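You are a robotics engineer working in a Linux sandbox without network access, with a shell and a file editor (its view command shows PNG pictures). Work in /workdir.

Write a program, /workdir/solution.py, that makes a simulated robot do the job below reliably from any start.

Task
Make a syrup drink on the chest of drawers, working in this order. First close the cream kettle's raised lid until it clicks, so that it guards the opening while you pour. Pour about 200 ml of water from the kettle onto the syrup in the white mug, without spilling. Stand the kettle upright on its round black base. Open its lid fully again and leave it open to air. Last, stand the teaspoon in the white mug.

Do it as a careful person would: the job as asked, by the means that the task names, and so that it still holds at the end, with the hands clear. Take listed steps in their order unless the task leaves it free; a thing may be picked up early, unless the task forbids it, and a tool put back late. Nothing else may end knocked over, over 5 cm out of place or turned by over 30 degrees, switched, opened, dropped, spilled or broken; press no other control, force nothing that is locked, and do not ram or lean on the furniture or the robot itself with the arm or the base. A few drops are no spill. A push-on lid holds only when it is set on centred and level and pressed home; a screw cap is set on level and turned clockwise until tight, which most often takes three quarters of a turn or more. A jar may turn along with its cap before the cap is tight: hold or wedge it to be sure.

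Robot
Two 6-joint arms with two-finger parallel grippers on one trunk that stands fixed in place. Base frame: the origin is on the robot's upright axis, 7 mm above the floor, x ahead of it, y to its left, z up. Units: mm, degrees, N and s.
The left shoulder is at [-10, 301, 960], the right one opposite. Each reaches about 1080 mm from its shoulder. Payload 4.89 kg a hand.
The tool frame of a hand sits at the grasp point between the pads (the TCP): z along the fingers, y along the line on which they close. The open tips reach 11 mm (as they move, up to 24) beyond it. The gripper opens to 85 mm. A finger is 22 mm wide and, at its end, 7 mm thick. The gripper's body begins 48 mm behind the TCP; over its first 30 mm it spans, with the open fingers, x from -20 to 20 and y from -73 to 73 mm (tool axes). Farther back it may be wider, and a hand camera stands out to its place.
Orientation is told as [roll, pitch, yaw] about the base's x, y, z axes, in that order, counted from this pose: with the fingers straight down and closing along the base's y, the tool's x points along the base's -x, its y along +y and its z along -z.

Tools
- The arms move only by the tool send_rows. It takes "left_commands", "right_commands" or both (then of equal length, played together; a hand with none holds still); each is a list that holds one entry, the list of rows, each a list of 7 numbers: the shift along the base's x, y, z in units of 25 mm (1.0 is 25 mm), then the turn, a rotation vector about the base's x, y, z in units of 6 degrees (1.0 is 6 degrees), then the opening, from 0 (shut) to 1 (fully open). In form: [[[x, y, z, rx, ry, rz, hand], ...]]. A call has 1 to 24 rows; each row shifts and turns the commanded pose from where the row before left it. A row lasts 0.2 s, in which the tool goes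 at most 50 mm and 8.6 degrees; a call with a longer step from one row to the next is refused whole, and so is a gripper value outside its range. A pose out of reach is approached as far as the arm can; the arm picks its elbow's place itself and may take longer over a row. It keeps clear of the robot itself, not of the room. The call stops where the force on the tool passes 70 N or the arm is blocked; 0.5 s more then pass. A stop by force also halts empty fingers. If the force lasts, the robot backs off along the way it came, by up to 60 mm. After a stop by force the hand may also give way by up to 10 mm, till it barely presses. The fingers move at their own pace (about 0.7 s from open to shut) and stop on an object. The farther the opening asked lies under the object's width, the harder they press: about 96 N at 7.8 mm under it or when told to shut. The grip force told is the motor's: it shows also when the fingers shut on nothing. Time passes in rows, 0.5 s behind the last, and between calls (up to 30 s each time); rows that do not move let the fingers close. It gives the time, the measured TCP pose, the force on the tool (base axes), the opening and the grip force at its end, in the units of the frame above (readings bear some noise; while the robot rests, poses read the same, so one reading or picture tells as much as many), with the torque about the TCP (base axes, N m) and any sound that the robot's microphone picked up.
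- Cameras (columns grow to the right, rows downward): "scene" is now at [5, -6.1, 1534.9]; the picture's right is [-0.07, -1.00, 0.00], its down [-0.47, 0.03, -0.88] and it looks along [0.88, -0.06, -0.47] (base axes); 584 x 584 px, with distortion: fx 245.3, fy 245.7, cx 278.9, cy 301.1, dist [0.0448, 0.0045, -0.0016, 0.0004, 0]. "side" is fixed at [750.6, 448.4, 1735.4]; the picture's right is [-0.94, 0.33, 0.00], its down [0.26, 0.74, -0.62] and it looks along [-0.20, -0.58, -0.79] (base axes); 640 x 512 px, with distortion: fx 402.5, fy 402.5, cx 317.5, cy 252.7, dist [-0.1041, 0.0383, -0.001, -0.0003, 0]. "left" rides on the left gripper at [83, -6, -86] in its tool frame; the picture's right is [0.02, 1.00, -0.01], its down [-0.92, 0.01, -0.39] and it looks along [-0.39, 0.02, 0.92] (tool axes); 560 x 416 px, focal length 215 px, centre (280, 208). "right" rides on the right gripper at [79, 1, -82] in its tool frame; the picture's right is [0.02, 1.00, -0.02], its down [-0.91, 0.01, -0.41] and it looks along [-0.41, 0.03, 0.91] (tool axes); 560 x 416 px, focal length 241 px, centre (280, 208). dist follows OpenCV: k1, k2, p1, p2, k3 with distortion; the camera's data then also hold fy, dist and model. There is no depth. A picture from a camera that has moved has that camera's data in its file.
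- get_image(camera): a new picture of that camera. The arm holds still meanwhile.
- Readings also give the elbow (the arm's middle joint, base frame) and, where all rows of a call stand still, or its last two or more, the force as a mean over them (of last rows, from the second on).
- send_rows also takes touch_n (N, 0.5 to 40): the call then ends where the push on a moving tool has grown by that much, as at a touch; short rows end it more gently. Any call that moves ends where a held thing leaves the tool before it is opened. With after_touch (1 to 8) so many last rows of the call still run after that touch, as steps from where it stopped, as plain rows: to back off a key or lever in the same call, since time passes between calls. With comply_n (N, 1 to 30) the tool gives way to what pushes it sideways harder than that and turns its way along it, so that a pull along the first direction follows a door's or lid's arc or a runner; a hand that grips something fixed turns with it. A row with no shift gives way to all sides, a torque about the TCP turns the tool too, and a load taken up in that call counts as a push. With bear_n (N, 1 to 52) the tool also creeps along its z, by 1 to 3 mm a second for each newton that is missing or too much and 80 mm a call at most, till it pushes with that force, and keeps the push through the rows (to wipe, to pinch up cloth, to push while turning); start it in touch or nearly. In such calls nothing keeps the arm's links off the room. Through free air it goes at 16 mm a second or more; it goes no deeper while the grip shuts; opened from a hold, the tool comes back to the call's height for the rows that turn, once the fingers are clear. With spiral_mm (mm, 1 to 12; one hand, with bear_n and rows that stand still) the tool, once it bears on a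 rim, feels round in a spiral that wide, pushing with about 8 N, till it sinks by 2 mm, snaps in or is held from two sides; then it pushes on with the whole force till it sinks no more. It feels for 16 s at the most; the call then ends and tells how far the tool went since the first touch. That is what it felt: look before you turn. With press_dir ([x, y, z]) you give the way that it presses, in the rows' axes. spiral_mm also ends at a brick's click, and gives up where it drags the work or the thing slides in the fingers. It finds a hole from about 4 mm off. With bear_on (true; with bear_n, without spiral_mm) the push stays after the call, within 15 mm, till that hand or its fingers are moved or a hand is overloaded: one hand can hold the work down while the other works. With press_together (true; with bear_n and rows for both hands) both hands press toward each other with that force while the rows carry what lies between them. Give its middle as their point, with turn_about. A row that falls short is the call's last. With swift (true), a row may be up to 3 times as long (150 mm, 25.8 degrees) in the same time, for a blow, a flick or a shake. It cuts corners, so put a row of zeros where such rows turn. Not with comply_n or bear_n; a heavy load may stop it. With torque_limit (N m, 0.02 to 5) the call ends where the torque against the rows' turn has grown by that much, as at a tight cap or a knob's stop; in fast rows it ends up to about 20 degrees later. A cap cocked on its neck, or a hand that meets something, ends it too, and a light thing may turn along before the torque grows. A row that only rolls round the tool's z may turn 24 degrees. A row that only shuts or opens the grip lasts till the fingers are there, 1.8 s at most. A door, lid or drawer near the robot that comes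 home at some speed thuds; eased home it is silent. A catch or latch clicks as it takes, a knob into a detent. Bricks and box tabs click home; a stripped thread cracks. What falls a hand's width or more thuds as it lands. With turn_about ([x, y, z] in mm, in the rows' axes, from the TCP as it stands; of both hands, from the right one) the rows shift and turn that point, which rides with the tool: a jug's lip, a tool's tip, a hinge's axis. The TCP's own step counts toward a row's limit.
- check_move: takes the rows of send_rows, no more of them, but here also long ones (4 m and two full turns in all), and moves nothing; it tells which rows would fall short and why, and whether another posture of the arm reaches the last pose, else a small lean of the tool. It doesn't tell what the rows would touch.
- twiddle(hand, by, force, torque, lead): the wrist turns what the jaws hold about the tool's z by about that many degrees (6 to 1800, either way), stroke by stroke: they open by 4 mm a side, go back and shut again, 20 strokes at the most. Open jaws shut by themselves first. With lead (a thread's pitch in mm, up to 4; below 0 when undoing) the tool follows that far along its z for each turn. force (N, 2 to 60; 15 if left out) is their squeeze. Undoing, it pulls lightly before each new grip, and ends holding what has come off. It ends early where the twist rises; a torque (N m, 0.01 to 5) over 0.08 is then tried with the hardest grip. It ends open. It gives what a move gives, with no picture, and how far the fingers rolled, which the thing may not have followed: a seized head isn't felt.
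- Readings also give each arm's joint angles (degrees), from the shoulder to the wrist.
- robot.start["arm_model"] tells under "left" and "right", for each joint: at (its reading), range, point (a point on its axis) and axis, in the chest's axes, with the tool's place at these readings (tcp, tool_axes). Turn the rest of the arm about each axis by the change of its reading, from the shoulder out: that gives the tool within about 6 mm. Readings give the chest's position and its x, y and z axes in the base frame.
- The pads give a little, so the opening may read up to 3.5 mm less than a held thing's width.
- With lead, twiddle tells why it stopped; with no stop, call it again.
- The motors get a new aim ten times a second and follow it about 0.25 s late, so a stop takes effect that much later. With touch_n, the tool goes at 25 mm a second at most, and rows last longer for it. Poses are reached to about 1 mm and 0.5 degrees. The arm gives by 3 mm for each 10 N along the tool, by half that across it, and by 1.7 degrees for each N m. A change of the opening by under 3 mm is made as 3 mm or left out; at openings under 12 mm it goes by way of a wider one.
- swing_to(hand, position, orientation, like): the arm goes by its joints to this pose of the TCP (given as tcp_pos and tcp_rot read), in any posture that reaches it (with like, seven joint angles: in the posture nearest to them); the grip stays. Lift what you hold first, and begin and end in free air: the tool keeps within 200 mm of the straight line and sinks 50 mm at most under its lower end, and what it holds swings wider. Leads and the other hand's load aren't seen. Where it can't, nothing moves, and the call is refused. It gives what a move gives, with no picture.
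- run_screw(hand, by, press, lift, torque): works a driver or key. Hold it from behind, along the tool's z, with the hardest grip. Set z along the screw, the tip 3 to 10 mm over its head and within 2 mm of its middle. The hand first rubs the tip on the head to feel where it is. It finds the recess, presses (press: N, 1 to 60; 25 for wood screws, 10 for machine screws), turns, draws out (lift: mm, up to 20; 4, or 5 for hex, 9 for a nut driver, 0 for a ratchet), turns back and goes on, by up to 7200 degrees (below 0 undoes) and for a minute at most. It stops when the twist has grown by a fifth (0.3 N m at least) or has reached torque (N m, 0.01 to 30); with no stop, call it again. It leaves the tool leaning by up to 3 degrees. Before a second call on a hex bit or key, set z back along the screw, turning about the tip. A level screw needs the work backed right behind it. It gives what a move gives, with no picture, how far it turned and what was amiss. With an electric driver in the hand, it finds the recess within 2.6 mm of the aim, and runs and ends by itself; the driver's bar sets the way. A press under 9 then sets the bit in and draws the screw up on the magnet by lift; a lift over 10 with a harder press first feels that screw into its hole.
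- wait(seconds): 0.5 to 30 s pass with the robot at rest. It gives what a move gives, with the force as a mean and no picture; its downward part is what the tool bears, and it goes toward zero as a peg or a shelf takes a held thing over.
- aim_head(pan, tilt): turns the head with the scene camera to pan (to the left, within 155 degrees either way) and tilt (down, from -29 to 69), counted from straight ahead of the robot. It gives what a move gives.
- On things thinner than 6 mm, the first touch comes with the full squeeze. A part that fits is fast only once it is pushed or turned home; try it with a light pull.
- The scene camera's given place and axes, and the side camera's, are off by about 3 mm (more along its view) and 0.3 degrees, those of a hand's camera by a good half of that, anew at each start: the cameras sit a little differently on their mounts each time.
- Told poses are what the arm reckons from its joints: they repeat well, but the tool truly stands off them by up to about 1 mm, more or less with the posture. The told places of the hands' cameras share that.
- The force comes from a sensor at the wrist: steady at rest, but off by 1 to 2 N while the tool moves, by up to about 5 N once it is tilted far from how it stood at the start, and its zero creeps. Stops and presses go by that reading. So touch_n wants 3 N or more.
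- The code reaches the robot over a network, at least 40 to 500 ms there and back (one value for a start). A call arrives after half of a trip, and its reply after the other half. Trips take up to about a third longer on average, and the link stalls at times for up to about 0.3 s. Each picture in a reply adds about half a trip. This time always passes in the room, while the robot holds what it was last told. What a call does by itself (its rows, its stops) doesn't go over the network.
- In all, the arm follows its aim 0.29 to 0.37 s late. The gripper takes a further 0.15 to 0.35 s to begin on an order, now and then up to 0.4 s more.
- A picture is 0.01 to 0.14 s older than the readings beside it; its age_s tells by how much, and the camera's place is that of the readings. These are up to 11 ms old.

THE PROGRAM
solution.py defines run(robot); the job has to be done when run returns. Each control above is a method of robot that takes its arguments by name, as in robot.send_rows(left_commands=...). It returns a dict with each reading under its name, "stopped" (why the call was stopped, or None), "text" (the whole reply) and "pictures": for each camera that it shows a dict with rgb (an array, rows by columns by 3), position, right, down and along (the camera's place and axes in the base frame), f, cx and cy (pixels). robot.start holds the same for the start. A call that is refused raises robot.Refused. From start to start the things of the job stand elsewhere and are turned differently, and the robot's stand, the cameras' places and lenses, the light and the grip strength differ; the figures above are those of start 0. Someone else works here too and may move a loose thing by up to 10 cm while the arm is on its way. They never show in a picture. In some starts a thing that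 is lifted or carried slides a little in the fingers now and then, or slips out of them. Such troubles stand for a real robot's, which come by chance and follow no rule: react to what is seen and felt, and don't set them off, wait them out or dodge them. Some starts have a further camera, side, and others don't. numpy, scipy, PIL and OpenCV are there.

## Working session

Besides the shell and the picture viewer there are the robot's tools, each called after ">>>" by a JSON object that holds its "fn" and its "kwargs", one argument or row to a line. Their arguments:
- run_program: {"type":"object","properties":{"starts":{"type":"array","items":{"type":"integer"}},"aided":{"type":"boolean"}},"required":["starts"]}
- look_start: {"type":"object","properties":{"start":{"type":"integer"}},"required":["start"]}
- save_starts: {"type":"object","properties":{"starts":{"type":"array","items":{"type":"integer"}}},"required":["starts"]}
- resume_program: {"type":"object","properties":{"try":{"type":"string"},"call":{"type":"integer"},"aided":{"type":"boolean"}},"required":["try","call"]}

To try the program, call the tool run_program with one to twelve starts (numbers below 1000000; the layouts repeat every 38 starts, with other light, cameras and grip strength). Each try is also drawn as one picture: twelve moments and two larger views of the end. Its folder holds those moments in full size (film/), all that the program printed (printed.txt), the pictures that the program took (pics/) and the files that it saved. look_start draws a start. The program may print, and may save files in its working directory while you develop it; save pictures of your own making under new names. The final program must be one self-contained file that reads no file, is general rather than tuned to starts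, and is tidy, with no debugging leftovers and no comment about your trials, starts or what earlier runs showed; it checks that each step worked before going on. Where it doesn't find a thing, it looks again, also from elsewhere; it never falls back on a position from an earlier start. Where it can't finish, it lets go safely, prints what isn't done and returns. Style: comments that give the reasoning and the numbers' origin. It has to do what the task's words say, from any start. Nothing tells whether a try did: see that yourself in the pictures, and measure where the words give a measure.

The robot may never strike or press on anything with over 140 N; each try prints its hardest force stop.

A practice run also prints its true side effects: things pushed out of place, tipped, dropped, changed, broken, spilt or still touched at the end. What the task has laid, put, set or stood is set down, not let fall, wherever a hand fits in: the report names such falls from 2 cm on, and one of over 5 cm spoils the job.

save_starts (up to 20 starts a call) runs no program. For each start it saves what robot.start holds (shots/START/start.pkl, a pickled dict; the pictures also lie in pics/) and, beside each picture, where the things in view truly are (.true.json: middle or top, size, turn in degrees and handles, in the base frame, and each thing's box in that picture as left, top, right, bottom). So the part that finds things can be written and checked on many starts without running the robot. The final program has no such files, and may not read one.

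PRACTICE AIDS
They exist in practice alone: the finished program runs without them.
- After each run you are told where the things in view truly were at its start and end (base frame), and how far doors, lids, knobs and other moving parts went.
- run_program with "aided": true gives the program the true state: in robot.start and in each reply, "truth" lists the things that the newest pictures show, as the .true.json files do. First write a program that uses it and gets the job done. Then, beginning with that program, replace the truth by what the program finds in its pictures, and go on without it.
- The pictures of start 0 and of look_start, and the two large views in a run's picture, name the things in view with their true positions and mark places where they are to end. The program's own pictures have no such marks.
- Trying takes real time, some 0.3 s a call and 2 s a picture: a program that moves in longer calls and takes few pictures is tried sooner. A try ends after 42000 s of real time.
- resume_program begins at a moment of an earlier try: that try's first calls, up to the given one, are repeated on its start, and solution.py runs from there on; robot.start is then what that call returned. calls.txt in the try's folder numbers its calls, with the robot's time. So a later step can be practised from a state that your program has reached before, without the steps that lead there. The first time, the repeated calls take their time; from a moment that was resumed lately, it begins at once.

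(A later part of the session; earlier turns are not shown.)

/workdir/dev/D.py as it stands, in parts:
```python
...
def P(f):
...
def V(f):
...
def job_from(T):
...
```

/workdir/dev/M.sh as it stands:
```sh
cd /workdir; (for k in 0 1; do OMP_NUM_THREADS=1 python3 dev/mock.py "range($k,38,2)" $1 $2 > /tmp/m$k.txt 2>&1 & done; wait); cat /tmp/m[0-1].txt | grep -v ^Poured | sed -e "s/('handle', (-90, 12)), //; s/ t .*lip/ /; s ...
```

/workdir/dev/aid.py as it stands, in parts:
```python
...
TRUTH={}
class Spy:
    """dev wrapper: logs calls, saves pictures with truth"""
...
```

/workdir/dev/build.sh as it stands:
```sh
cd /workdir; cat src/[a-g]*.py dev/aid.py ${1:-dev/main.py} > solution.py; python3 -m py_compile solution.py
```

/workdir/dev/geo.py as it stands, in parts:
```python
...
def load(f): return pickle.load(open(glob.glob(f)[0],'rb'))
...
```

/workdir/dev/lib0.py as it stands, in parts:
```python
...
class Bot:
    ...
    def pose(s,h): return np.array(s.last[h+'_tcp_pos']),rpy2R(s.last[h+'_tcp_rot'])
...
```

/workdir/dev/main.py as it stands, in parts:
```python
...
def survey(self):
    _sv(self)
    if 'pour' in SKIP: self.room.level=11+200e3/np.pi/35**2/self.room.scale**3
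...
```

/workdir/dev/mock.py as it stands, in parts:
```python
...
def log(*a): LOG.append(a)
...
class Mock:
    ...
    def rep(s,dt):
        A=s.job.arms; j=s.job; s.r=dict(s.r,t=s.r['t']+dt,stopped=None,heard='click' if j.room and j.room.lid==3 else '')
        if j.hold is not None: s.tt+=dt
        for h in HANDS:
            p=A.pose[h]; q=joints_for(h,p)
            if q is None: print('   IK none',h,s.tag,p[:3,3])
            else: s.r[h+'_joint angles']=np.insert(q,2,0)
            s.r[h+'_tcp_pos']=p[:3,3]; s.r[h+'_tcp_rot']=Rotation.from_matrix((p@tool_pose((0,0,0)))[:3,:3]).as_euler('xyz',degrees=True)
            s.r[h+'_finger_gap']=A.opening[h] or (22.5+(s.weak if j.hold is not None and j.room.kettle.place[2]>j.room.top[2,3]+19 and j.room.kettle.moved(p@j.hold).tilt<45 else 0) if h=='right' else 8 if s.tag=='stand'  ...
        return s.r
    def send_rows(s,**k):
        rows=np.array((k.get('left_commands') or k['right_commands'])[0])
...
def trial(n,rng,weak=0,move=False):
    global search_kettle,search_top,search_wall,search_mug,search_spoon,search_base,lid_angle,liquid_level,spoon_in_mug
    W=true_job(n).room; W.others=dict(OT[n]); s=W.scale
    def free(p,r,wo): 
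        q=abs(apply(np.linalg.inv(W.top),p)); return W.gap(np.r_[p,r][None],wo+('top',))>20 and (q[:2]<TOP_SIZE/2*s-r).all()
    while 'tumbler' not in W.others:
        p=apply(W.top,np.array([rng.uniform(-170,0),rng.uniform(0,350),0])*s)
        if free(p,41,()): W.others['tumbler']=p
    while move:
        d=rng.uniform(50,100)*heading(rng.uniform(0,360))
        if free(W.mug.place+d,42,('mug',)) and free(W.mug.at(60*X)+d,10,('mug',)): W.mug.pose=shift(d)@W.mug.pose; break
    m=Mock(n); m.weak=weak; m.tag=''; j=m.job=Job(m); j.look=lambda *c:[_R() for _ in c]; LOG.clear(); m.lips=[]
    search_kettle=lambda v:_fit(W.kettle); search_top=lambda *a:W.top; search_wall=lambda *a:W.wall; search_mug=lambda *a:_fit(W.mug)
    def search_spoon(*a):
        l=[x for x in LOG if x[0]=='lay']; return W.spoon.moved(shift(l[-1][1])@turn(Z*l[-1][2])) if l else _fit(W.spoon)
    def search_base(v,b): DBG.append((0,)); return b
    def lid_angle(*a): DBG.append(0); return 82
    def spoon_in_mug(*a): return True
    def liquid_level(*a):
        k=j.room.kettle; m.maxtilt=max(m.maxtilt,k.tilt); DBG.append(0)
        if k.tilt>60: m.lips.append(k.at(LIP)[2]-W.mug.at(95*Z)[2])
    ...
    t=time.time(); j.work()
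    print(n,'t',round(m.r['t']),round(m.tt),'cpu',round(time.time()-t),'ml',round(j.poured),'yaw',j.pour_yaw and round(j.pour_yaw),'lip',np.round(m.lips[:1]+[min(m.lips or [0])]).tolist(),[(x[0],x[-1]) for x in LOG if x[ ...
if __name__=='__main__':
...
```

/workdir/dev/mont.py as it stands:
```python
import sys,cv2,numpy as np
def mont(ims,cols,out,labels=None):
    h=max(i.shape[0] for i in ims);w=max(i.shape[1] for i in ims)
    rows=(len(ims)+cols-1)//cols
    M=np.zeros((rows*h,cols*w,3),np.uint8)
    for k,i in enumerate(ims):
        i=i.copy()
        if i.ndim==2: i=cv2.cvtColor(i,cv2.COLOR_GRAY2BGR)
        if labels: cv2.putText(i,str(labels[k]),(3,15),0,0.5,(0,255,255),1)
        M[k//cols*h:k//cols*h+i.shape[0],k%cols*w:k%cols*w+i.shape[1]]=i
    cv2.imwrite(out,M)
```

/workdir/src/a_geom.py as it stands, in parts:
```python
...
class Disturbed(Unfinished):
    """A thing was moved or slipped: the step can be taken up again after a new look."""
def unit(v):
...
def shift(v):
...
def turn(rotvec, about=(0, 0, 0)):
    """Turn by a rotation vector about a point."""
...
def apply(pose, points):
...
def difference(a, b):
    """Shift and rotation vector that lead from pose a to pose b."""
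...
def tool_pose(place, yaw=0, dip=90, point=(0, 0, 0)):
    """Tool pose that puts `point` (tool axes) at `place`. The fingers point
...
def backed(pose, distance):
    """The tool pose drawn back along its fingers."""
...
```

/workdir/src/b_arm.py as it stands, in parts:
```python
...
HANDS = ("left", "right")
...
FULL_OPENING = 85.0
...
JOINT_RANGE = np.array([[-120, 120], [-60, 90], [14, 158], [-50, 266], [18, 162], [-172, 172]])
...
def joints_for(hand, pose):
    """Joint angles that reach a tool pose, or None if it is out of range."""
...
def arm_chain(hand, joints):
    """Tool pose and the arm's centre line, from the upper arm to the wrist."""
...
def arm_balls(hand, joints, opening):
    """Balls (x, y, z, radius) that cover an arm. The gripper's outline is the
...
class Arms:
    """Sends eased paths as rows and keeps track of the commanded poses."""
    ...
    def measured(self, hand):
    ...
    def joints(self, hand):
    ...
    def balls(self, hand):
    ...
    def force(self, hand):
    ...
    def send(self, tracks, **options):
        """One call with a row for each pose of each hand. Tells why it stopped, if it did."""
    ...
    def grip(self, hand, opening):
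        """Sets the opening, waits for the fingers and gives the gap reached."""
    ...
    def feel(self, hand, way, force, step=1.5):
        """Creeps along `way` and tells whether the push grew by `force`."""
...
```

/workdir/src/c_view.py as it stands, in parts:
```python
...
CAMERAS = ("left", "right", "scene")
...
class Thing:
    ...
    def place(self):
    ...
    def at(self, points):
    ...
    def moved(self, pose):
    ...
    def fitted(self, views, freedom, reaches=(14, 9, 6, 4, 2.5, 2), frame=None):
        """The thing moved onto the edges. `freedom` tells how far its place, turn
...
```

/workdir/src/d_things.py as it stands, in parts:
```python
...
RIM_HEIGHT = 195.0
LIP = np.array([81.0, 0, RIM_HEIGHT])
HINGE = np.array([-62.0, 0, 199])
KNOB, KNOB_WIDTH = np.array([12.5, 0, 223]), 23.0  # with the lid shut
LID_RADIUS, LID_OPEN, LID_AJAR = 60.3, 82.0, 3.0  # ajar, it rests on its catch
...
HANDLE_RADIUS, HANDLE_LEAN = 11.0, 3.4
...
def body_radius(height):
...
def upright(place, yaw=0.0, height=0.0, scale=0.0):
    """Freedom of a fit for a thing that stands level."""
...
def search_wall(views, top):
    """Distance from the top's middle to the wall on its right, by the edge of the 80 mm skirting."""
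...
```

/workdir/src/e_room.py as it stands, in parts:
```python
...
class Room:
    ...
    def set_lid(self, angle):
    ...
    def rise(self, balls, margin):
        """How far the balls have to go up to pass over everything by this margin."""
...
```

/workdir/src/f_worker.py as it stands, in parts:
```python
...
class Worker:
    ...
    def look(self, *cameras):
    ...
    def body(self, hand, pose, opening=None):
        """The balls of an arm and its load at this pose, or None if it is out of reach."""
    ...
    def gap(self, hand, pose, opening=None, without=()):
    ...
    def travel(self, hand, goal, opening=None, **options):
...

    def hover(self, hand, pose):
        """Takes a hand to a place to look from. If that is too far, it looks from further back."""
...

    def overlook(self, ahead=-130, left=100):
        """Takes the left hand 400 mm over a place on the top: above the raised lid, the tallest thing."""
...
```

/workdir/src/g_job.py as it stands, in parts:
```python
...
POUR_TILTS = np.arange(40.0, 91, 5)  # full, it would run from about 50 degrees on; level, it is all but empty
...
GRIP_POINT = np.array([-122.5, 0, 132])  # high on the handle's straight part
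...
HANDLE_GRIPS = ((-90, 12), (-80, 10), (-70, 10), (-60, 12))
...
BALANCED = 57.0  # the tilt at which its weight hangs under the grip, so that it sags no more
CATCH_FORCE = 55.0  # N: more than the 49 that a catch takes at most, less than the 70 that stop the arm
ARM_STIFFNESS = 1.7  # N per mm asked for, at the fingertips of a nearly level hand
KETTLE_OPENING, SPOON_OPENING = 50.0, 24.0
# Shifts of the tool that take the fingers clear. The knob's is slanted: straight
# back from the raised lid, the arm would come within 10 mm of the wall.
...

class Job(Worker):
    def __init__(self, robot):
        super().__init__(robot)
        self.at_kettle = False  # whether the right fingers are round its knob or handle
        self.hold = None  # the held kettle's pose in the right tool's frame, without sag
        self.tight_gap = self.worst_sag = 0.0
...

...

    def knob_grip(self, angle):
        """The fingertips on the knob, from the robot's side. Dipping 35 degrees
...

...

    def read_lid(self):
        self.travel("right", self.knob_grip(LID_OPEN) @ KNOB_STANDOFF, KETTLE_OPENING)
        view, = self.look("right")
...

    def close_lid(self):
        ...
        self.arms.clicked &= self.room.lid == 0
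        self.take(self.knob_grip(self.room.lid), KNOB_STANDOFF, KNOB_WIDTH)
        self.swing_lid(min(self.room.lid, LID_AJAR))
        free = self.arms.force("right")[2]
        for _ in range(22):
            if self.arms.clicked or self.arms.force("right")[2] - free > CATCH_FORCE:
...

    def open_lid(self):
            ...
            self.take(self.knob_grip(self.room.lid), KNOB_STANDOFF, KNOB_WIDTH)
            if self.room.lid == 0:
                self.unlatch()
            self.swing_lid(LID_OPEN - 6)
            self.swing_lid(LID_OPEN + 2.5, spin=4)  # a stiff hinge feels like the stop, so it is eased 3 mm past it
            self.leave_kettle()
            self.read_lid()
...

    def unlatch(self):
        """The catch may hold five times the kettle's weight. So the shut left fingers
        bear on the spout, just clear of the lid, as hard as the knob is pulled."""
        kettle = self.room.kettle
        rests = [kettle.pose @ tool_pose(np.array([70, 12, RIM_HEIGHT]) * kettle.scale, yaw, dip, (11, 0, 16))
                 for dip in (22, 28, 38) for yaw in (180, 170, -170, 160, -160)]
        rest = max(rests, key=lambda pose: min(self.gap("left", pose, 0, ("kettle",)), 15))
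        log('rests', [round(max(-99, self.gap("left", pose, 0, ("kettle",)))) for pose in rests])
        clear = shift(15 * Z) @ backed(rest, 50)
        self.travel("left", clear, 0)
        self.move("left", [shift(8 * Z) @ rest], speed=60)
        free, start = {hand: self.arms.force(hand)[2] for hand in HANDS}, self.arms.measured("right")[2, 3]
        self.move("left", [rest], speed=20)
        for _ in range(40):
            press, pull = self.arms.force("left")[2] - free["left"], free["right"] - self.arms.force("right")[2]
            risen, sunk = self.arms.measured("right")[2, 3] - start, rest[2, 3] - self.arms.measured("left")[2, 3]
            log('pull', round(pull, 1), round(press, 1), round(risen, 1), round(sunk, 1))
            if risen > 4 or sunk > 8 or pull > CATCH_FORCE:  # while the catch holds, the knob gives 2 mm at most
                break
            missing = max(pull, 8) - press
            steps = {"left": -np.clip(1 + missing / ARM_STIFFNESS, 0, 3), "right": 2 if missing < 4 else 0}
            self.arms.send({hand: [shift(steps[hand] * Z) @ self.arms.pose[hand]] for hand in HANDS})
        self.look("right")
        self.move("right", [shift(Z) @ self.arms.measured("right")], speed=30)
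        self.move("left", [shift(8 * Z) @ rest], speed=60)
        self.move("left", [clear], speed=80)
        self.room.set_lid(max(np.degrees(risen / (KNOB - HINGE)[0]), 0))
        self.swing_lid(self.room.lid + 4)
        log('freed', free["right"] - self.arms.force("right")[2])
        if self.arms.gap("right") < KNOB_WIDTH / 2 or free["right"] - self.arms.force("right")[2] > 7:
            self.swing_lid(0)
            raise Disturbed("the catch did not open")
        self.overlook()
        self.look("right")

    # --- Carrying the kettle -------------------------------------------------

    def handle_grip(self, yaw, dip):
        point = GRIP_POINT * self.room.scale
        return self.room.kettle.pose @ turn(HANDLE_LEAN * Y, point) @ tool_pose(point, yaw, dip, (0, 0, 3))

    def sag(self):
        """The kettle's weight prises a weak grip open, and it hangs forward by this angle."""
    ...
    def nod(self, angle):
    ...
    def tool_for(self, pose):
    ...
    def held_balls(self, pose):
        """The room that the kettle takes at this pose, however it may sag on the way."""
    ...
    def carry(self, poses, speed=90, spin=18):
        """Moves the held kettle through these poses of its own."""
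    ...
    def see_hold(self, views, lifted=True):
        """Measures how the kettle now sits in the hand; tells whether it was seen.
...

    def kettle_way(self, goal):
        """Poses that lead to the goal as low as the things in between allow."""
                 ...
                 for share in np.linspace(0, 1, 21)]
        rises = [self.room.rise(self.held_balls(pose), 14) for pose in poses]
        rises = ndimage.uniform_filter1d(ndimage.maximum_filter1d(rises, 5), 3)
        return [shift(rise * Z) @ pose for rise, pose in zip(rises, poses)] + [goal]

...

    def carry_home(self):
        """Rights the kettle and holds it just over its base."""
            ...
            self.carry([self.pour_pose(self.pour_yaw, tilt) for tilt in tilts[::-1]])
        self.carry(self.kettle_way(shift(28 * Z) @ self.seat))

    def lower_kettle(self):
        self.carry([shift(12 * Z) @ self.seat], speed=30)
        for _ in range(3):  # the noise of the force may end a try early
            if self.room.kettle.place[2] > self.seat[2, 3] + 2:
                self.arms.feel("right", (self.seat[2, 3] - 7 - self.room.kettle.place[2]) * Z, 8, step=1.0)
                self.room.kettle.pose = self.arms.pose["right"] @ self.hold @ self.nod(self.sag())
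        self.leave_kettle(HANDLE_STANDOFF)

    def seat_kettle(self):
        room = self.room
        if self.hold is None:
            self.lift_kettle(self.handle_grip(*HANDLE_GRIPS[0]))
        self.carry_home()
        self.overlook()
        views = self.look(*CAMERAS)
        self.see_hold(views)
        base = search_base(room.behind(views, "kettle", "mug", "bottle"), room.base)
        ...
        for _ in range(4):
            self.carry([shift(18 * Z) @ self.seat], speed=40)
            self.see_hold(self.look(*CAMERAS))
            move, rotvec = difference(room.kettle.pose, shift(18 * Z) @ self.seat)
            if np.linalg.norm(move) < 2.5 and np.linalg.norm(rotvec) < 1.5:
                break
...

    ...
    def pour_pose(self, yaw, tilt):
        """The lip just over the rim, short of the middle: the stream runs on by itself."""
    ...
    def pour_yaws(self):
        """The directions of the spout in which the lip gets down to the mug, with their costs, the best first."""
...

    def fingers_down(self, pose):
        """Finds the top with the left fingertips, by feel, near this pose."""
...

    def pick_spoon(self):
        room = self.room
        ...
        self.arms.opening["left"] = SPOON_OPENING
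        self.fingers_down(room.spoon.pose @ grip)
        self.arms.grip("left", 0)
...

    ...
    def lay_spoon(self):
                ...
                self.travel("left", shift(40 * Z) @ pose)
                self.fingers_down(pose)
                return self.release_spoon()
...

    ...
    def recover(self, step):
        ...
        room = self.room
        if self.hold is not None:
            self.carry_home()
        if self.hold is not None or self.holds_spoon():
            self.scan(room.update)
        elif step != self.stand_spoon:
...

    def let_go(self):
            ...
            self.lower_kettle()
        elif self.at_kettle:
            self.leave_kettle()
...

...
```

```bash
cd /workdir && cat > /tmp/c.py <<'E'
exec(open('/workdir/dev/D.py').read())
d='/workdir/runs/016_start210'
j=job_from(V(d+'/p016*').T); r=j.room; print(r.wall, r.scale)
d='/workdir/runs/018_start248'
print('est wall',search_wall([V(d+'/p005*')],r.top))
for f in ('p045','p050','p061'):
    v=V(f'{d}/{f}*'); b=v.A.balls('right'); q=apply(np.linalg.inv(r.top),b[:,:3]); w=r.wall+q[:,1]-b[:,3]; u=q[:,2]-b[:,3]
    print(f,w.min(),w.argmin()-len(b),u.min(),u.argmin()-len(b),q[u.argmin()],v.p['read']['right_tcp_rot'],v.A.joints('right'))
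    print(apply(np.linalg.inv(r.top),np.array(arm_chain('right',v.A.joints('right'))[1])).round().tolist())
ims=[]
for f,box in (('018_start237/p170',(240,215,315,275)),('018_start237/p185',(240,235,315,295)),('018_start237/p275',(190,210,290,290))):
    im=P('runs/'+f+'*')['rgb'][box[1]:box[3],box[0]:box[2],::-1]; im=(255*(im/255.)**.5).astype('uint8'); ims.append(cv2.resize(im[::-1,::-1],(600,480),interpolation=cv2.INTER_CUBIC))
mont(ims,3,'/tmp/a.png')
E
python3 /tmp/c.py
```

```text
651.0 1.0
est wall 658.0
p045 35.22745292838238 -17 46.03258813112416 -11 [-352.  -411.8   70. ] [-15.7, -78.5, 30.9] [-22.3  34.5 139.8 250.4  53.6 -11.5]
[[-399.0, -408.0, 504.0], [-439.0, -536.0, 504.0], [-401.0, -547.0, 114.0], [-362.0, -419.0, 114.0], [-339.0, -426.0, 211.0]]
p050 56.446179981389264 -17 30.25856406459468 -11 [-272.4 -386.3   54.3] [-16.0, -78.4, 31.2] [-14.8  40.2 125.8 243.3  60.9  -9.5]
[[-375.0, -379.0, 479.0], [-398.0, -511.0, 479.0], [-305.0, -527.0, 98.0], [-282.0, -395.0, 98.0], [-260.0, -399.0, 196.0]]
p061 48.07358391830178 -17 42.505818885883855 -11 [-262.3 -395.6   66.5] [39.0, -80.1, -22.8] [-15.9  38.6 125.1 244.7  57.8   1.4]
[[-383.0, -383.0, 486.0], [-408.0, -514.0, 486.0], [-300.0, -535.0, 110.0], [-275.0, -403.0, 110.0], [-259.0, -406.0, 208.0]]
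```

View /tmp/a.png

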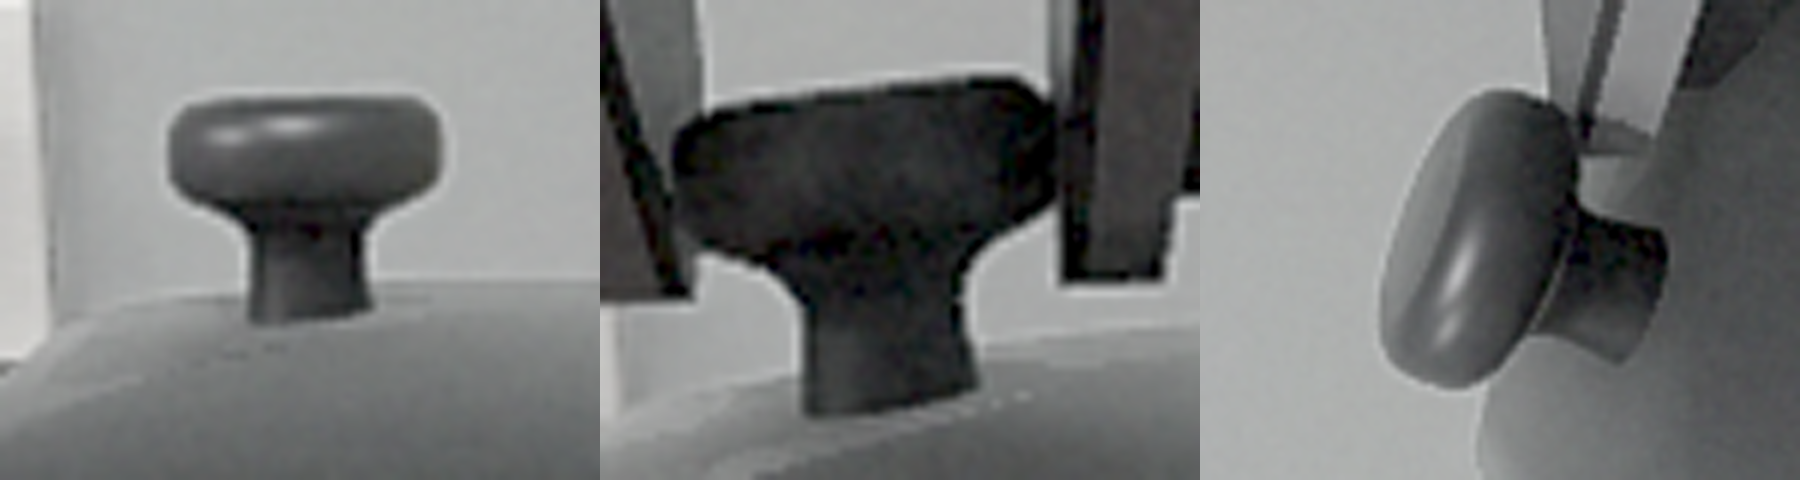

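```bash
cd /workdir && grep -h '^lid' runs/018*/log.txt | tr '\n' ' '; echo; grep -h '^lid' runs/017*/log.txt | tr '\n' ' '; cat > dev/e8.py <<'E'
DBG=[]
def run(robot):
    r=Spy(robot); A=Arms(r)
    print(A.measured('right').round(2).tolist(),A.joints('right'))
    for c in ('scene','right','left'): r.get_image(camera=c)
    print(TRUTH.get('kettle'))
E
sh dev/build.sh dev/e8.py
```

```text
lid 82.5 0.7 lid 82.0 0.64 lid 83.0 0.81 lid 82.5 0.88 lid 82.5 0.34 lid 0.0 -0.01 lid 0.0 -0.01 lid 0.0 -0.01 lid 83.0 0.95 lid 82.5 0.9 lid 83.0 0.95 lid 82.5 0.94 lid 82.5 0.81 lid 76.5 0.82 lid 77.0 0.86 lid 83.0 0.89 lid 83.0 0.89 lid 83.5 0.78 lid 83.0 0.87 lid 82.0 0.53 lid 82.0 0.53 lid 82.5 0.85 lid 82.5 0.82 lid 82.5 0.31 lid 82.5 0.34 lid 82.5 0.86 lid 82.5 0.92 
lid 83.0 0.78 lid 82.5 0.8 lid 82.5 0.71 lid 82.5 0.73 lid 83.0 0.87 lid 83.0 0.89 lid 83.0 0.77 lid 82.5 0.79 lid 82.5 0.89 lid 82.0 0.83 lid 83.0 0.93 lid 83.0 0.92 lid 83.0 0.67 lid 82.5 0.73 lid 83.0 0.94 lid 83.0 0.95 lid 82.5 0.65 lid 89.0 0.61 lid 82.5 0.67 lid 82.5 0.65 lid 83.0 0.5 lid 83.0 0.49 lid 82.5 0.93 lid 82.0 0.87 lid 82.0 0.46 lid 82.0 0.4 
```

>>> {"fn": "resume_program", "kwargs": {
  "try": "018_start248",
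  "call": 135,
  "aided": true
}}

```text
start 248: the program ran to its end; ended at 163 s after 3 calls; force stops 0; side effects: kettle is still touched; picture: runs/019_start248/film.png
truly, at the start (base frame, mm): kettle lid middle [710.0, -258.0, 1078.0], turned to 82.0 degrees (shut 0.0, open 82.0); kettle middle [711.0, -236.0, 919.0], turned -95.0 degrees; mug middle [752.0, 166.0, 853.0], turned 100.0 degrees; kettle base middle [714.0, -205.0, 817.0], turned -95.0 degrees; teaspoon middle [668.0, 63.0, 813.0], turned -10.0 degrees; tumbler middle [628.0, 217.0, 852.0], turned -53.0 degrees; flask cup middle [853.0, 108.0, 1038.0], turned -114.0 degrees
truly, at the end (base frame, mm): kettle lid middle [708.0, -208.0, 1051.0], turned to -0.0 degrees (shut 0.0, open 82.0); kettle middle [697.0, -241.0, 953.0], turned -89.0 degrees; mug middle [752.0, 166.0, 853.0], turned 100.0 degrees; kettle base middle [714.0, -205.0, 817.0], turned -95.0 degrees; teaspoon middle [668.0, 63.0, 813.0], turned -10.0 degrees; lid middle [856.0, 286.0, 913.0], turned -83.0 degrees; kettle switch middle [594.0, -271.0, 889.0], turned to -0.0 degrees (shut 0.0, open 14.0); flask cup middle [853.0, 108.0, 1038.0], turned -114.0 degrees; vacuum flask middle [853.0, 108.0, 932.0], turned -114.0 degrees; tea tin middle [856.0, 286.0, 862.0], turned -83.0 degrees; lid middle [917.0, -320.0, 1016.0], turned -118.0 degrees; water bottle middle [917.0, -320.0, 912.0], turned -118.0 degrees; tumbler middle [628.0, 217.0, 852.0], turned -53.0 degrees; kettle base cord middle [917.0, -122.0, 850.0]; kettle base plug middle [991.0, -105.0, 1026.0], turned -95.0 degrees; top chest drawer middle [703.0, -11.0, 685.0], slid to 0.0 (shut 0.0, open 343.0)
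truly, parts that move: kettle lid turns from 0 (shut) to 82 (open) degrees: 82 at the start, -0 to 82 on the way, -0 at the end; kettle switch turns from 0 (shut) to 14 (open) degrees: 0 at the start, 0 to 0 on the way, -0 at the end; top chest drawer slides from 0 (shut) to 343 (open) mm: 0 at the start, 0 to 0 on the way, 0 at the end
[[0.16, -0.25, 0.95, 699.9], [0.08, 0.97, 0.24, -330.2], [-0.98, 0.03, 0.18, 999.3], [0.0, 0.0, 0.0, 1.0]] [-14.7  48.7 118.2 268.6  61.5   7.5]
{'name': 'kettle', 'centre': [697.0, -241.0, 953.0], 'size': [219.0, 156.0, 196.0], 'yaw': -89.0, 'tilt': 7, 'foot_top_z': [841.0, 1064.0], 'handles': [[701.0, -334.0, 973.0]]}
```

```bash
cd /workdir && cat > /tmp/c.py <<'E'
exec(open('/workdir/dev/D.py').read())
d='/workdir/runs/016_start210'
j=job_from(V(d+'/p016*').T); r=j.room; r.set_lid(0)
b=arm_balls('right',np.array([-14.7,48.7,118.2,268.6,61.5,7.5]),24); q=apply(np.linalg.inv(r.top),b[:,:3]); print(np.c_[q,b[:,3]][-12:-6])
ys=j.pour_yaws(); print([(round(c),round(y)) for c,y in ys])
for c,y in ys[:4]:
  for ang in HANDLE_GRIPS+((-90,25),(-90,35),(-80,25)):
    g=j.handle_grip(*ang); hold=np.linalg.inv(g)@r.kettle.pose
    poses=[j.pour_pose(y,t) for t in POUR_TILTS]; out=[]
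    for a in (-3,3):
        h=hold@turn(a*Z,GRIP_POINT); out.append([round(max(-99,min(j.gap('right',p@np.linalg.inv(h),22,('kettle','arm')) for p in ps))) for ps in (poses,j.kettle_way(poses[0]))])
    JR=JOINT_RANGE.copy(); JOINT_RANGE[:]=(-999,999)
    print(round(y),ang,out,*[joints_for('right',p@np.linalg.inv(hold)).round() for p in (poses[0],poses[-1])]); JOINT_RANGE[:]=JR
import pickle
print([x['range'] for x in pickle.load(open('/workdir/shots/20/start.pkl','rb'))['arm_model']['right']['joints']])
E
python3 /tmp/c.py
```

```text
[[-232.  -382.4   12.4   24. ]
 [-217.  -395.1   15.9   24. ]
 [-220.3 -414.8   15.9   24. ]
 [-238.7 -421.8   12.4   24. ]
 [-253.8 -409.1    8.8   24. ]
 [-250.4 -389.4    8.8   24. ]]
[(15, 60), (16, 55), (17, 50), (18, 45), (19, 40), (20, 35), (21, 30), (22, 25), (23, 20), (24, 15), (34, 65), (34, 10), (49, 5), (60, 0), (68, -5)]
60 (-90, 12) [[-99, -99], [-99, -99]] [ 42.  44.  88. 181. 167.  -4.] [  45.   87.    0.  190.  177. -106.]
60 (-80, 10) [[-99, 53], [-99, 52]] [ 40.  39.  94. 186. 156. -10.] [ 45.  52.  56. 134. 170. -32.]
60 (-70, 10) [[90, 50], [-99, 55]] [ 38.  33.  99. 184. 144. -11.] [ 44.  48.  52. 113. 161. -20.]
60 (-60, 12) [[88, 20], [89, 38]] [ 36.  28. 101. 177. 133. -11.] [ 43.  49.  43.  95. 152. -14.]
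60 (-90, 25) [[-99, 108], [-99, -99]] [ 41.  36.  83. 123. 162.  40.] [ 45.  74.   0. -24. 170.  95.]
60 (-90, 35) [[-99, 127], [-99, 130]] [ 40.  37.  73.  97. 155.  55.] [ 44.  75.   0. -21. 161.  93.]
60 (-80, 25) [[-99, 96], [-99, 110]] [ 40.  33.  88. 140. 154.  22.] [ 45.  72.   0.  18. 167.  47.]
55 (-90, 12) [[-99, -99], [-99, -99]] [ 43.  39.  88. 148. 171.  25.] [ 45.  74.   0. -32. 177. 103.]
55 (-80, 10) [[-99, 52], [-99, -99]] [ 43.  38.  92. 171. 161.   3.] [ 45.  51.  48.  94. 171.   1.]
55 (-70, 10) [[95, 50], [-99, 54]] [ 41.  33.  97. 173. 150.  -2.] [ 45.  51.  44.  91. 161.  -3.]
55 (-60, 12) [[93, 20], [95, 38]] [ 39.  27.  99. 169. 139.  -3.] [ 43.  53.  33.  79. 151.  -2.]
55 (-90, 25) [[-99, 107], [-99, -99]] [ 43.  36.  76.  96. 161.  61.] [ 45.  75.   0. -21. 165.  92.]
55 (-90, 35) [[-99, 127], [-99, 129]] [ 41.  39.  66.  80. 153.  68.] [ 44.  75.   0. -19. 156.  92.]
55 (-80, 25) [[-99, 96], [-99, 109]] [ 42.  33.  84. 121. 155.  37.] [ 45.  72.   0.   8. 163.  57.]
50 (-90, 12) [[-99, -99], [-99, -99]] [ 45.  36.  81.  97. 171.  66.] [ 46.  74.   0. -21. 172.  92.]
50 (-80, 10) [[-99, 51], [-99, -99]] [ 44.  35.  90. 148. 165.  23.] [ 46.  59.  27.  52. 169.  30.]
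50 (-70, 10) [[100, 50], [-99, 54]] [ 43.  32.  94. 159. 155.  10.] [ 45.  56.  29.  67. 160.  13.]
50 (-60, 12) [[-99, 20], [100, 38]] [ 41.  27.  97. 159. 144.   6.] [ 44.  61.  15.  60. 150.   8.]
50 (-90, 25) [[-99, 107], [-99, 107]] [ 44.  39.  67.  74. 159.  77.] [ 45.  75.   0. -19. 160.  91.]
50 (-90, 35) [[-99, 127], [-99, 128]] [ 42.  42.  57.  65. 150.  79.] [ 44.  76.   0. -18. 151.  91.]
50 (-80, 25) [[-99, 96], [-99, 108]] [ 43.  34.  77. 101. 155.  52.] [ 45.  72.   0.   3. 158.  63.]
45 (-90, 12) [[-99, -99], [-99, -99]] [ 46.  40.  67.  60. 167.  94.] [ 46.  74.   0. -19. 167.  90.]
45 (-80, 10) [[-99, -99], [-99, -99]] [ 46.  34.  85. 116. 166.  49.] [ 46.  71.   0.  20. 165.  47.]
45 (-70, 10) [[-99, 50], [-99, 54]] [ 45.  32.  91. 141. 158.  26.] [ 45.  70.   0.  39. 158.  26.]
45 (-60, 12) [[-99, 20], [-99, 38]] [ 43.  28.  93. 147. 147.  17.] [ 44.  68.   0.  44. 148.  18.]
45 (-90, 25) [[-99, 107], [-99, 107]] [ 45.  43.  57.  57. 155.  90.] [ 45.  75.   0. -18. 155.  90.]
45 (-90, 35) [[-99, 127], [-99, 128]] [ 43.  46.  48.  53. 146.  88.] [ 44.  76.   0. -18. 146.  90.]
45 (-80, 25) [[-99, 96], [-99, 108]] [ 45.  36.  70.  84. 153.  66.] [ 45.  73.   0.  -0. 154.  67.]Traceback (most recent call last):
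  File "/tmp/c.py", line 15, in <module>
    print([x['range'] for x in pickle.load(open('/workdir/shots/20/start.pkl','rb'))['arm_model']['right']['joints']])
                               ~~~~~~~~~~~~~~~~~~~~~~~~~~~~~~~~~~~~~~~~~~~~~~~~~~~~~~~~~~~~~~~~~~~~~~~~~~~^^^^^^^^^^
KeyError: 'joints'
```

```bash
cd /workdir && grep -c "KNOB_HOOK\|def landing" src/g_job.py; cp -r src /tmp/src_018; python3 - <<'E'
s=open('src/g_job.py').read()
def R(a,b,n=1):
    global s
    assert s.count(a)==n,(a,s.count(a)); s=s.replace(a,b)
def B(a,b,new):
    global s
    i=s.index(a); k=s.index(b,i); s=s[:i]+new+s[k:]
R("CATCH_FORCE = 55.0  # N: more than the 49 that a catch takes at most, less than the 70 that stop the arm",
  "CATCH_FORCE = 63.0  # N: a catch takes up to 49 at the knob and more beside it; 70 stop the arm")
B("# Shifts of the tool that take","class Job",'''# Tool poses about the middle of the knob's cap, from the robot's side, dipping enough to clear the lid:
# both fingertips on the cap, or the lower of the open fingers in the 10 mm slot between cap and lid.
KNOB_GRIP = tool_pose((0, 0, 0), -90, 35, (4, 0, 14))
KNOB_HOOK = tool_pose((0, 8.5, -14.5), -90, 25, (FULL_OPENING / 2 + 7, 0, 11)) @ turn(-90 * Z)
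# Shifts of the tool that take the fingers clear. Those at the knob keep close along the
# lid: straight back from the raised lid, the arm would come within 10 mm of the wall.
KNOB_STANDOFF, HOOK_STANDOFF, HANDLE_STANDOFF = shift((17, 0, -45)), shift((0, 12, -27)), shift((0, 0, -85))


''')
R("        self.at_kettle = False  # whether the right fingers are round its knob or handle\n",
"""        self.standoff = None  # the way out, while the right fingers are at the kettle's knob or handle
        self.lid_grip = KNOB_GRIP
        self.use_hook = False
""")
B("    def knob_grip","    def read_lid",'''    def on_lid(self, grip, angle):
        kettle = self.room.kettle
        return kettle.pose @ turn(-Y * angle, HINGE * kettle.scale) @ shift(KNOB * kettle.scale) @ grip

    def swing_lid(self, angle, spin=25):
        steps = np.linspace(self.room.lid, angle, 30)
        self.move("right", [self.on_lid(self.lid_grip, step) for step in steps], spin=spin)
        self.room.set_lid(angle)

    def approach(self, pose, opening):
        """Takes the right hand just short of the kettle, and looks whether that is still in place."""
        kettle = self.room.kettle
        self.travel("right", pose, opening)
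        seen = kettle.fitted(self.look(*CAMERAS), upright(10, 5, 2))
        log('take', round(seen.match, 2), seen.at(GRIP_POINT) - kettle.at(GRIP_POINT))
        if seen.match < 0.55 or np.linalg.norm(seen.at(GRIP_POINT) - kettle.at(GRIP_POINT)) > 7:
            raise Disturbed("the kettle was moved")

    def take(self, grip, standoff, width):
        kettle = self.room.kettle
        self.approach(grip @ standoff, KETTLE_OPENING)
        self.standoff = standoff
        self.move("right", [grip], speed=60)
        if abs(self.arms.grip("right", 0) - width * kettle.scale) > 5:
            raise Disturbed("the fingers missed the kettle")
        # The shutting fingers pull the hand over to where the kettle truly is.
        pull = difference(grip, self.arms.measured("right"))[0] @ grip[:3, 1]
        kettle.pose = shift(pull * grip[:3, 1]) @ kettle.pose

    def take_knob(self):
        self.lid_grip = KNOB_GRIP
        self.take(self.on_lid(KNOB_GRIP, self.room.lid), KNOB_STANDOFF, KNOB_WIDTH)

    def hook_knob(self):
        """Needs no friction. The slot has only 2 mm to spare, so the finger first feels for the lid beside it."""
        beside, under = (self.on_lid(shift(back * Y) @ KNOB_HOOK, 0) for back in (13, -1))
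        self.approach(shift(15 * Z) @ beside @ HOOK_STANDOFF, FULL_OPENING)
        self.standoff = HOOK_STANDOFF
        self.fingers_down("right", beside)
        higher = self.arms.pose["right"][2, 3] - beside[2, 3] + 0.7  # the domed lid rises towards the knob
        log('hook', higher)
        self.look("right")
        self.move("right", [shift(higher * Z) @ under], speed=15)
        self.look("right")
        self.lid_grip = shift((higher + 2) * Z - Y) @ KNOB_HOOK

    def leave_kettle(self):
        self.arms.grip("right", max(self.arms.opening["right"], KETTLE_OPENING - 3))
        clear = self.arms.pose["right"] @ self.standoff
        self.hold = self.standoff = None
        self.move("right", [clear], speed=80)

''')
R("self.knob_grip(LID_OPEN) @ KNOB_STANDOFF","self.on_lid(KNOB_GRIP, LID_OPEN) @ KNOB_STANDOFF")
R('''        self.take(self.knob_grip(self.room.lid), KNOB_STANDOFF, KNOB_WIDTH)
        self.swing_lid(min''','''        self.take_knob()
        self.swing_lid(min''')
R("for _ in range(22):","for _ in range(26):")
R('''            self.take(self.knob_grip(self.room.lid), KNOB_STANDOFF, KNOB_WIDTH)
            if self.room.lid == 0:
                self.unlatch()
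''','''            if self.room.lid == 0:
                self.unlatch()
            else:
                self.take_knob()
''')
B("    def unlatch","    # --- Carrying",'''    def unlatch(self):
        """The catch may hold five times the kettle's weight, so the shut left fingers
        bear on the spout, just clear of the lid, until the lid has proved free."""
        if self.use_hook:
            self.hook_knob()
        else:
            self.take_knob()
        kettle = self.room.kettle
        rests = [kettle.pose @ tool_pose(np.array([70, 12, RIM_HEIGHT]) * kettle.scale, yaw, dip, (11, 0, 16))
                 for dip in (22, 28, 38) for yaw in (180, 170, -170, 160, -160)]
        rest = max(rests, key=lambda pose: min(self.gap("left", pose, 0, ("kettle",)), 15))
        log('rests', [round(max(-99, self.gap("left", pose, 0, ("kettle",)))) for pose in rests])
        clear = shift(15 * Z) @ backed(rest, 50)
        self.travel("left", clear, 0)
        self.move("left", [shift(8 * Z) @ rest], speed=60)
        try:
            self.pull_knob(rest)
        except Disturbed:
            self.use_hook = not self.use_hook
            self.move("right", [self.arms.measured("right")], speed=30)
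            self.leave_kettle()
            raise
        finally:
            self.move("left", [shift(8 * Z) @ rest], speed=60)
            self.move("left", [clear], speed=80)
        self.overlook()

    def pull_knob(self, rest):
        """Pulls ever harder, while the left hand keeps pace and presses as hard at `rest`."""
        free, start = {hand: self.arms.force(hand)[2] for hand in HANDS}, self.arms.measured("right")[2, 3]
        self.move("left", [rest], speed=20)
        for _ in range(45):
            press, pull = self.arms.force("left")[2] - free["left"], free["right"] - self.arms.force("right")[2]
            risen, sunk = self.arms.measured("right")[2, 3] - start, rest[2, 3] - self.arms.measured("left")[2, 3]
            log('pull', round(pull, 1), round(press, 1), round(risen, 1), round(sunk, 1))
            if sunk > 8 or pull > CATCH_FORCE:
                raise Disturbed("the fingers missed the spout" if sunk > 8 else "the catch did not open")
            if risen > (4 if pull < 17 else 10):  # when the catch gives, the knob jumps and the pull falls off
                break
            missing = max(pull, 8) - press
            steps = {"left": -np.clip(1 + missing / ARM_STIFFNESS, 0, 3), "right": 2 if missing < 4 else 0}
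            self.arms.send({hand: [shift(steps[hand] * Z) @ self.arms.pose[hand]] for hand in HANDS})
        self.look("right")
        self.move("right", [shift(Z) @ self.arms.measured("right")], speed=30)
        self.room.set_lid(max(np.degrees(risen / (KNOB - HINGE)[0]), 0))
        # Fingers that slide on a latched knob rise too. But 35 mm further on they have either lost it or pull hard.
        for _ in range(2):
            self.swing_lid(self.room.lid + 13)
            log('freed', free["right"] - self.arms.force("right")[2])
            if self.arms.gap("right") < KNOB_WIDTH - 5 or free["right"] - self.arms.force("right")[2] > 14:
                raise Disturbed("the fingers slid on the knob")

''')
# landing
R('''        rises = [self.room.rise(self.held_balls(pose), 14) for pose in poses]
''','''        rises = [max(self.room.rise(self.held_balls(pose), 14), self.arm_rise(pose) or 0) for pose in poses]
''')
R('''    def kettle_way(self, goal):''','''    def arm_rise(self, pose):
        """How much too low the arm is with the held kettle at this pose; None if it cannot be there."""
        balls = None if self.hold is None else self.body("right", self.tool_for(pose), 2 * HANDLE_RADIUS)
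        return None if balls is None else self.room.rise(balls, 8)

    def kettle_way(self, goal):''')
R('''    def carry_home(self):''','''    def landing(self):
        """The pose in which the kettle meets its base. If it has swivelled in the grip so far
        that the wrist would meet the top, it leans away and lands on the far edge of its foot."""
        axis, scale = unit(self.hold[1, :3] * (1, 1, 0)), self.room.scale
        lean = next((lean for lean in range(0, 25, 2)
                     if self.arm_rise(self.seat @ turn(lean * axis, GRIP_POINT * scale)) == 0), 0)
        log('lean', lean)
        return self.seat @ turn(lean * axis, body_radius(0) * scale * np.cross(axis, Z))

    def carry_home(self):''')
R("self.carry(self.kettle_way(shift(28 * Z) @ self.seat))","self.carry(self.kettle_way(shift(28 * Z) @ self.landing()))")
B("    def lower_kettle","    def seat_kettle",'''    def lower_kettle(self):
        kettle, landing = self.room.kettle, self.landing()
        self.carry([shift(12 * Z) @ landing], speed=30)
        for _ in range(3):  # the noise of the force may end a try early
            above = kettle.place[2] - landing[2, 3]
            if above > 2:
                self.arms.feel("right", -(above + 7) * Z, 8, step=1.0)
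                kettle.pose = self.arms.pose["right"] @ self.hold @ self.nod(self.sag())
        righting = kettle.moved(self.seat).at(GRIP_POINT) - kettle.moved(landing).at(GRIP_POINT)
        if np.linalg.norm(righting) > 1:
            self.arms.grip("right", self.tight_gap - 1)  # the lightest grip, in which the handle swivels back
            self.move("right", [shift(righting) @ self.arms.pose["right"]], speed=20)
            kettle.pose = self.seat
        self.leave_kettle()

''')
R('''            self.carry([shift(18 * Z) @ self.seat], speed=40)
            self.see_hold(self.look(*CAMERAS))
            move, rotvec = difference(room.kettle.pose, shift(18 * Z) @ self.seat)
''','''            goal = shift(18 * Z) @ self.landing()
            self.carry([goal], speed=40)
            self.see_hold(self.look(*CAMERAS))
            move, rotvec = difference(room.kettle.pose, goal)
''')
R("elif self.at_kettle:","elif self.standoff is not None:")
R('''        if self.hold is not None:
            self.carry_home()
        if self.hold is not None or''','''        if self.hold is not None:
            self.see_hold(self.look(*CAMERAS))
            self.carry_home()
        if self.hold is not None or''')
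i=s.index("    def fingers_down"); k=s.index("    def pick_spoon"); s=s[:i]+s[k:]
R("self.fingers_down(room.spoon.pose @ grip)",'self.fingers_down("left", room.spoon.pose @ grip)')
R("self.fingers_down(pose)",'self.fingers_down("left", pose)')
open('src/g_job.py','w').write(s)
s=open('src/f_worker.py').read()
R("    def hover(",'''    def fingers_down(self, hand, pose):
        """Finds a surface with the fingertips, by feel, near this pose."""
        self.move(hand, [shift(7 * Z) @ pose], speed=50)
        for _ in range(3):  # the noise of the force may end a try early
            above = self.arms.pose[hand][2, 3] - pose[2, 3]
            if above > 3:
                self.arms.feel(hand, -(above + 8) * Z, 5, step=1.0)
        self.move(hand, [shift(0.6 * Z) @ self.arms.measured(hand)])  # the tips go that much further as they shut

    def hover(''')
open('src/f_worker.py','w').write(s)
s=open('dev/mock.py').read()
R('j.knob_grip(a)@','j.on_lid(KNOB_GRIP,a)@')
R("m.lips=[]\n","m.lips=[]; j.use_hook=bool(int(os.environ.get('HOOK',0)))\n")
R("if x[0] in('handle','watch','lay','eye')]","if x[0] in('handle','lay') or x[0]=='lean' and x[1]]")
open('dev/mock.py','w').write(s)
E
HOOK=1 sh dev/M.sh 0 1; sed 's/^SKIP=()/SKIP=("close_lid","pour","seat_kettle","stand_spoon")/' dev/main.py > dev/e9.py; sh dev/build.sh dev/e9.py; sed -n '/== seat_kettle/,/== open_lid/p' runs/018_start237/log.txt | tail -4 | cut -c1-100
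```

```text
0
Trouble: the fingers missed the spout.|0  16 8 lay 30 |Trouble: the fingers missed the spout.|2  16 7 handle -90 12 |Trouble: the fingers missed the spout.|4  16 6 handle -90 12 |Trouble: the fingers missed the spout.|6  11 7 handle -90 12 |Trouble: the fingers missed the spout.|8  16 6 handle -90 12 |Trouble: the fingers missed the spout.|10  16 6 handle -90 12 |Trouble: the fingers missed the spout.|12  16 7 lay -30 |Trouble: the fingers missed the spout.|14  16 7 lay 0 |Trouble: the fingers missed the spout.|16  16 7 handle -90 12 |Trouble: the fingers missed the spout.|18  16 6 handle -90 12 |Trouble: the fingers missed the spout.|20  10 7 handle -70 10 |Trouble: the fingers missed the spout.|22  16 6 handle -90 12 |Trouble: the fingers missed the spout.|24  16 6 handle -90 12 |Trouble: the fingers missed the spout.|26  16 6 handle -90 12 |Trouble: the fingers missed the spout.|28  16 6 handle -90 12 |Trouble: the fingers missed the spout.|30  10 7 handle -90 12 |Trouble: the fingers missed the spout.|32  13 7 handle -90 12 |Trouble: the fingers missed the spout.|34  14 7 handle -90 12 |Trouble: the fingers missed the spout.|36  16 6 handle -90 12 |Trouble: the fingers missed the spout.|1  16 6 handle -90 12 |Trouble: the fingers missed the spout.|3  32 7 handle -90 12 |Trouble: the fingers missed the spout.|5  16 6 handle -90 12 |Trouble: the fingers missed the spout.|7  16 7 handle -90 12 |Trouble: the fingers missed the spout.|9  16 7 handle -90 12 |Trouble: the fingers missed the spout.|11  10 6 lay 0 |Trouble: the fingers missed the spout.|13  16 7 handle -90 12 |Trouble: the fingers missed the spout.|15  16 7 handle -90 12 |Trouble: the fingers missed the spout.|17  16 8 handle -90 12 |Trouble: the fingers missed the spout.|19  16 6 handle -90 12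 |Trouble: the fingers missed the spout.|21  10 7 handle -90 12 |Trouble: the fingers missed the spout.|23  14 7 handle -90 12 |Trouble: the fingers missed the spout.|25  10 7 handle -90 12 |Trouble: the fingers missed the spout.|27  16 7 lay 0 |Trouble: the fingers missed the spout.|29  14 7 handle -90 12 |Trouble: the fingers missed the spout.|31  16 7 handle -90 12 |Trouble: the fingers missed the spout.|33  16 6 handle -90 12 |Trouble: the fingers missed the spout.|35  16 7 handle -90 12 |Trouble: the fingers missed the spout.|37  16 6 handle -90 12 |
  #163 172.0 r [798.1, -219.4, 962.9] F [2.23, -1.57, -1.88] g 47.2 0
  #164 173.9 r [714.3, -225.6, 980.7] F [2.1, -0.9, 0.6] g 47.6 0
seat 0.88 [ 2.3 -0.8 -1.8] 0.6
== open_lid
```

```bash
cd /workdir && python3 - <<'E'
s=open('dev/mock.py').read()
s=s.replace("        return s.r\n","        s.r['left_force']=[0,0,12*(s.tag=='open_' and apply(A.pose['left'],(11,0,16))[2]<j.room.kettle.at(LIP)[2]+.5)]\n        return s.r\n",1)
s=s.replace("x[0] in('handle','lay') or","x[0]=='lay' or x[0]=='handle' and x[-1][0]!=-90 or")
s=s.replace(",'knob',round",",[max(x[1]) for x in LOG if x[0]=='rests'],'knob',round")
open('dev/mock.py','w').write(s)
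E
HOOK=1 sh dev/M.sh 0 1
```

```text
0  16 8 lay 30 32 |2  16 7  32 |4  16 6  34 |6  11 7  33 |8  16 6  34 |10  16 6  35 |12  16 7 lay -30 32 |14  16 7 lay 0 32 |16  16 7  32 |18  16 6  34 |20  10 7 handle -70 10 33 |22  16 6  34 |24  16 6  34 |26  16 6  35 |28  16 6  34 |30  10 7  33 |32  13 7  32 |34  14 7  33 |36  16 6  35 |1  16 6  34 |3  32 7  33 |5  16 6  34 |7  16 7  32 |9  16 7  33 |11  10 6 lay 0 34 |13  16 7  33 |15  16 7  33 |17  16 8  32 |19  16 6  34 |21  10 7  33 |23  14 7  32 |25  10 7  33 |27  16 7 lay 0 32 |29  14 7  33 |31  16 7  33 |33  16 6  34 |35  16 7  33 |37  16 6  34 |
```

>>> {"fn": "resume_program", "kwargs": {
  "try": "018_start237",
  "call": 164,
  "aided": true
}}

```text
start 237: the program ran to its end; ended at 210 s after 21 calls; force stops 0; side effects: none; picture: runs/020_start237/film.png
truly, at the start (base frame, mm): kettle lid middle [794.0, -151.0, 1082.0], turned to 82.0 degrees (shut 0.0, open 82.0); kettle middle [791.0, -129.0, 924.0], turned -85.0 degrees; mug middle [813.0, 117.0, 857.0], turned 131.0 degrees; kettle base middle [789.0, -97.0, 821.0], turned -85.0 degrees; teaspoon middle [797.0, 319.0, 817.0], turned 63.0 degrees
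truly, at the end (base frame, mm): kettle lid middle [791.0, -102.0, 1025.0], turned to -0.0 degrees (shut 0.0, open 82.0); kettle middle [793.0, -130.0, 924.0], turned -85.0 degrees; mug middle [813.0, 117.0, 857.0], turned 131.0 degrees; kettle base middle [789.0, -98.0, 821.0], turned -85.0 degrees; teaspoon middle [797.0, 319.0, 817.0], turned 63.0 degrees
truly, parts that move: kettle lid turns from 0 (shut) to 82 (open) degrees: 82 at the start, -0 to 82 on the way, -0 at the end; kettle switch turns from 0 (shut) to 14 (open) degrees: 0 at the start, 0 to 0 on the way, 0 at the end; top chest drawer slides from 0 (shut) to 343 (open) mm: 0 at the start, 0 to 0 on the way, 0 at the end
```

```bash
cd /workdir && sed -i 's/^    _sv(self)$/    _sv(self); self.room.set_lid(0.0)/' dev/e9.py && sh dev/build.sh dev/e9.py
```

```text
(no output)
```

>>> {"fn": "resume_program", "kwargs": {
  "try": "018_start237",
  "call": 164,
  "aided": true
}}

```text
start 237: the program ran to its end; ended at 391 s after 145 calls; force stops 0; side effects: kettle tipped; spare bottle tipped; spilled 194 ml or g; spare bottle was pushed out of place; something was spilt; picture: runs/021_start237/film.png
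truly, at the start (base frame, mm): kettle lid middle [794.0, -151.0, 1082.0], turned to 82.0 degrees (shut 0.0, open 82.0); kettle middle [791.0, -129.0, 924.0], turned -85.0 degrees; mug middle [813.0, 117.0, 857.0], turned 131.0 degrees; kettle base middle [789.0, -97.0, 821.0], turned -85.0 degrees; teaspoon middle [797.0, 319.0, 817.0], turned 63.0 degrees
truly, at the end (base frame, mm): kettle lid middle [1027.0, -318.0, 865.0], turned to 0.0 degrees (shut 0.0, open 82.0); kettle middle [929.0, -281.0, 861.0], turned -128.0 degrees; mug middle [813.0, 117.0, 857.0], turned 131.0 degrees; kettle base middle [789.0, -98.0, 821.0], turned -85.0 degrees; teaspoon middle [797.0, 319.0, 817.0], turned 63.0 degrees
truly, parts that move: kettle lid turns from 0 (shut) to 82 (open) degrees: 82 at the start, -0 to 82 on the way, 0 at the end; kettle switch turns from 0 (shut) to 14 (open) degrees: 0 at the start, 0 to 0 on the way, -0 at the end; top chest drawer slides from 0 (shut) to 343 (open) mm: 0 at the start, 0 to 0 on the way, 0 at the end
Trouble: the fingers slid on the knob.
Trouble: the fingers slid on the knob.
Trouble: the fingers missed the spout.
Not done: open the lid (no upright kettle was found).
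```

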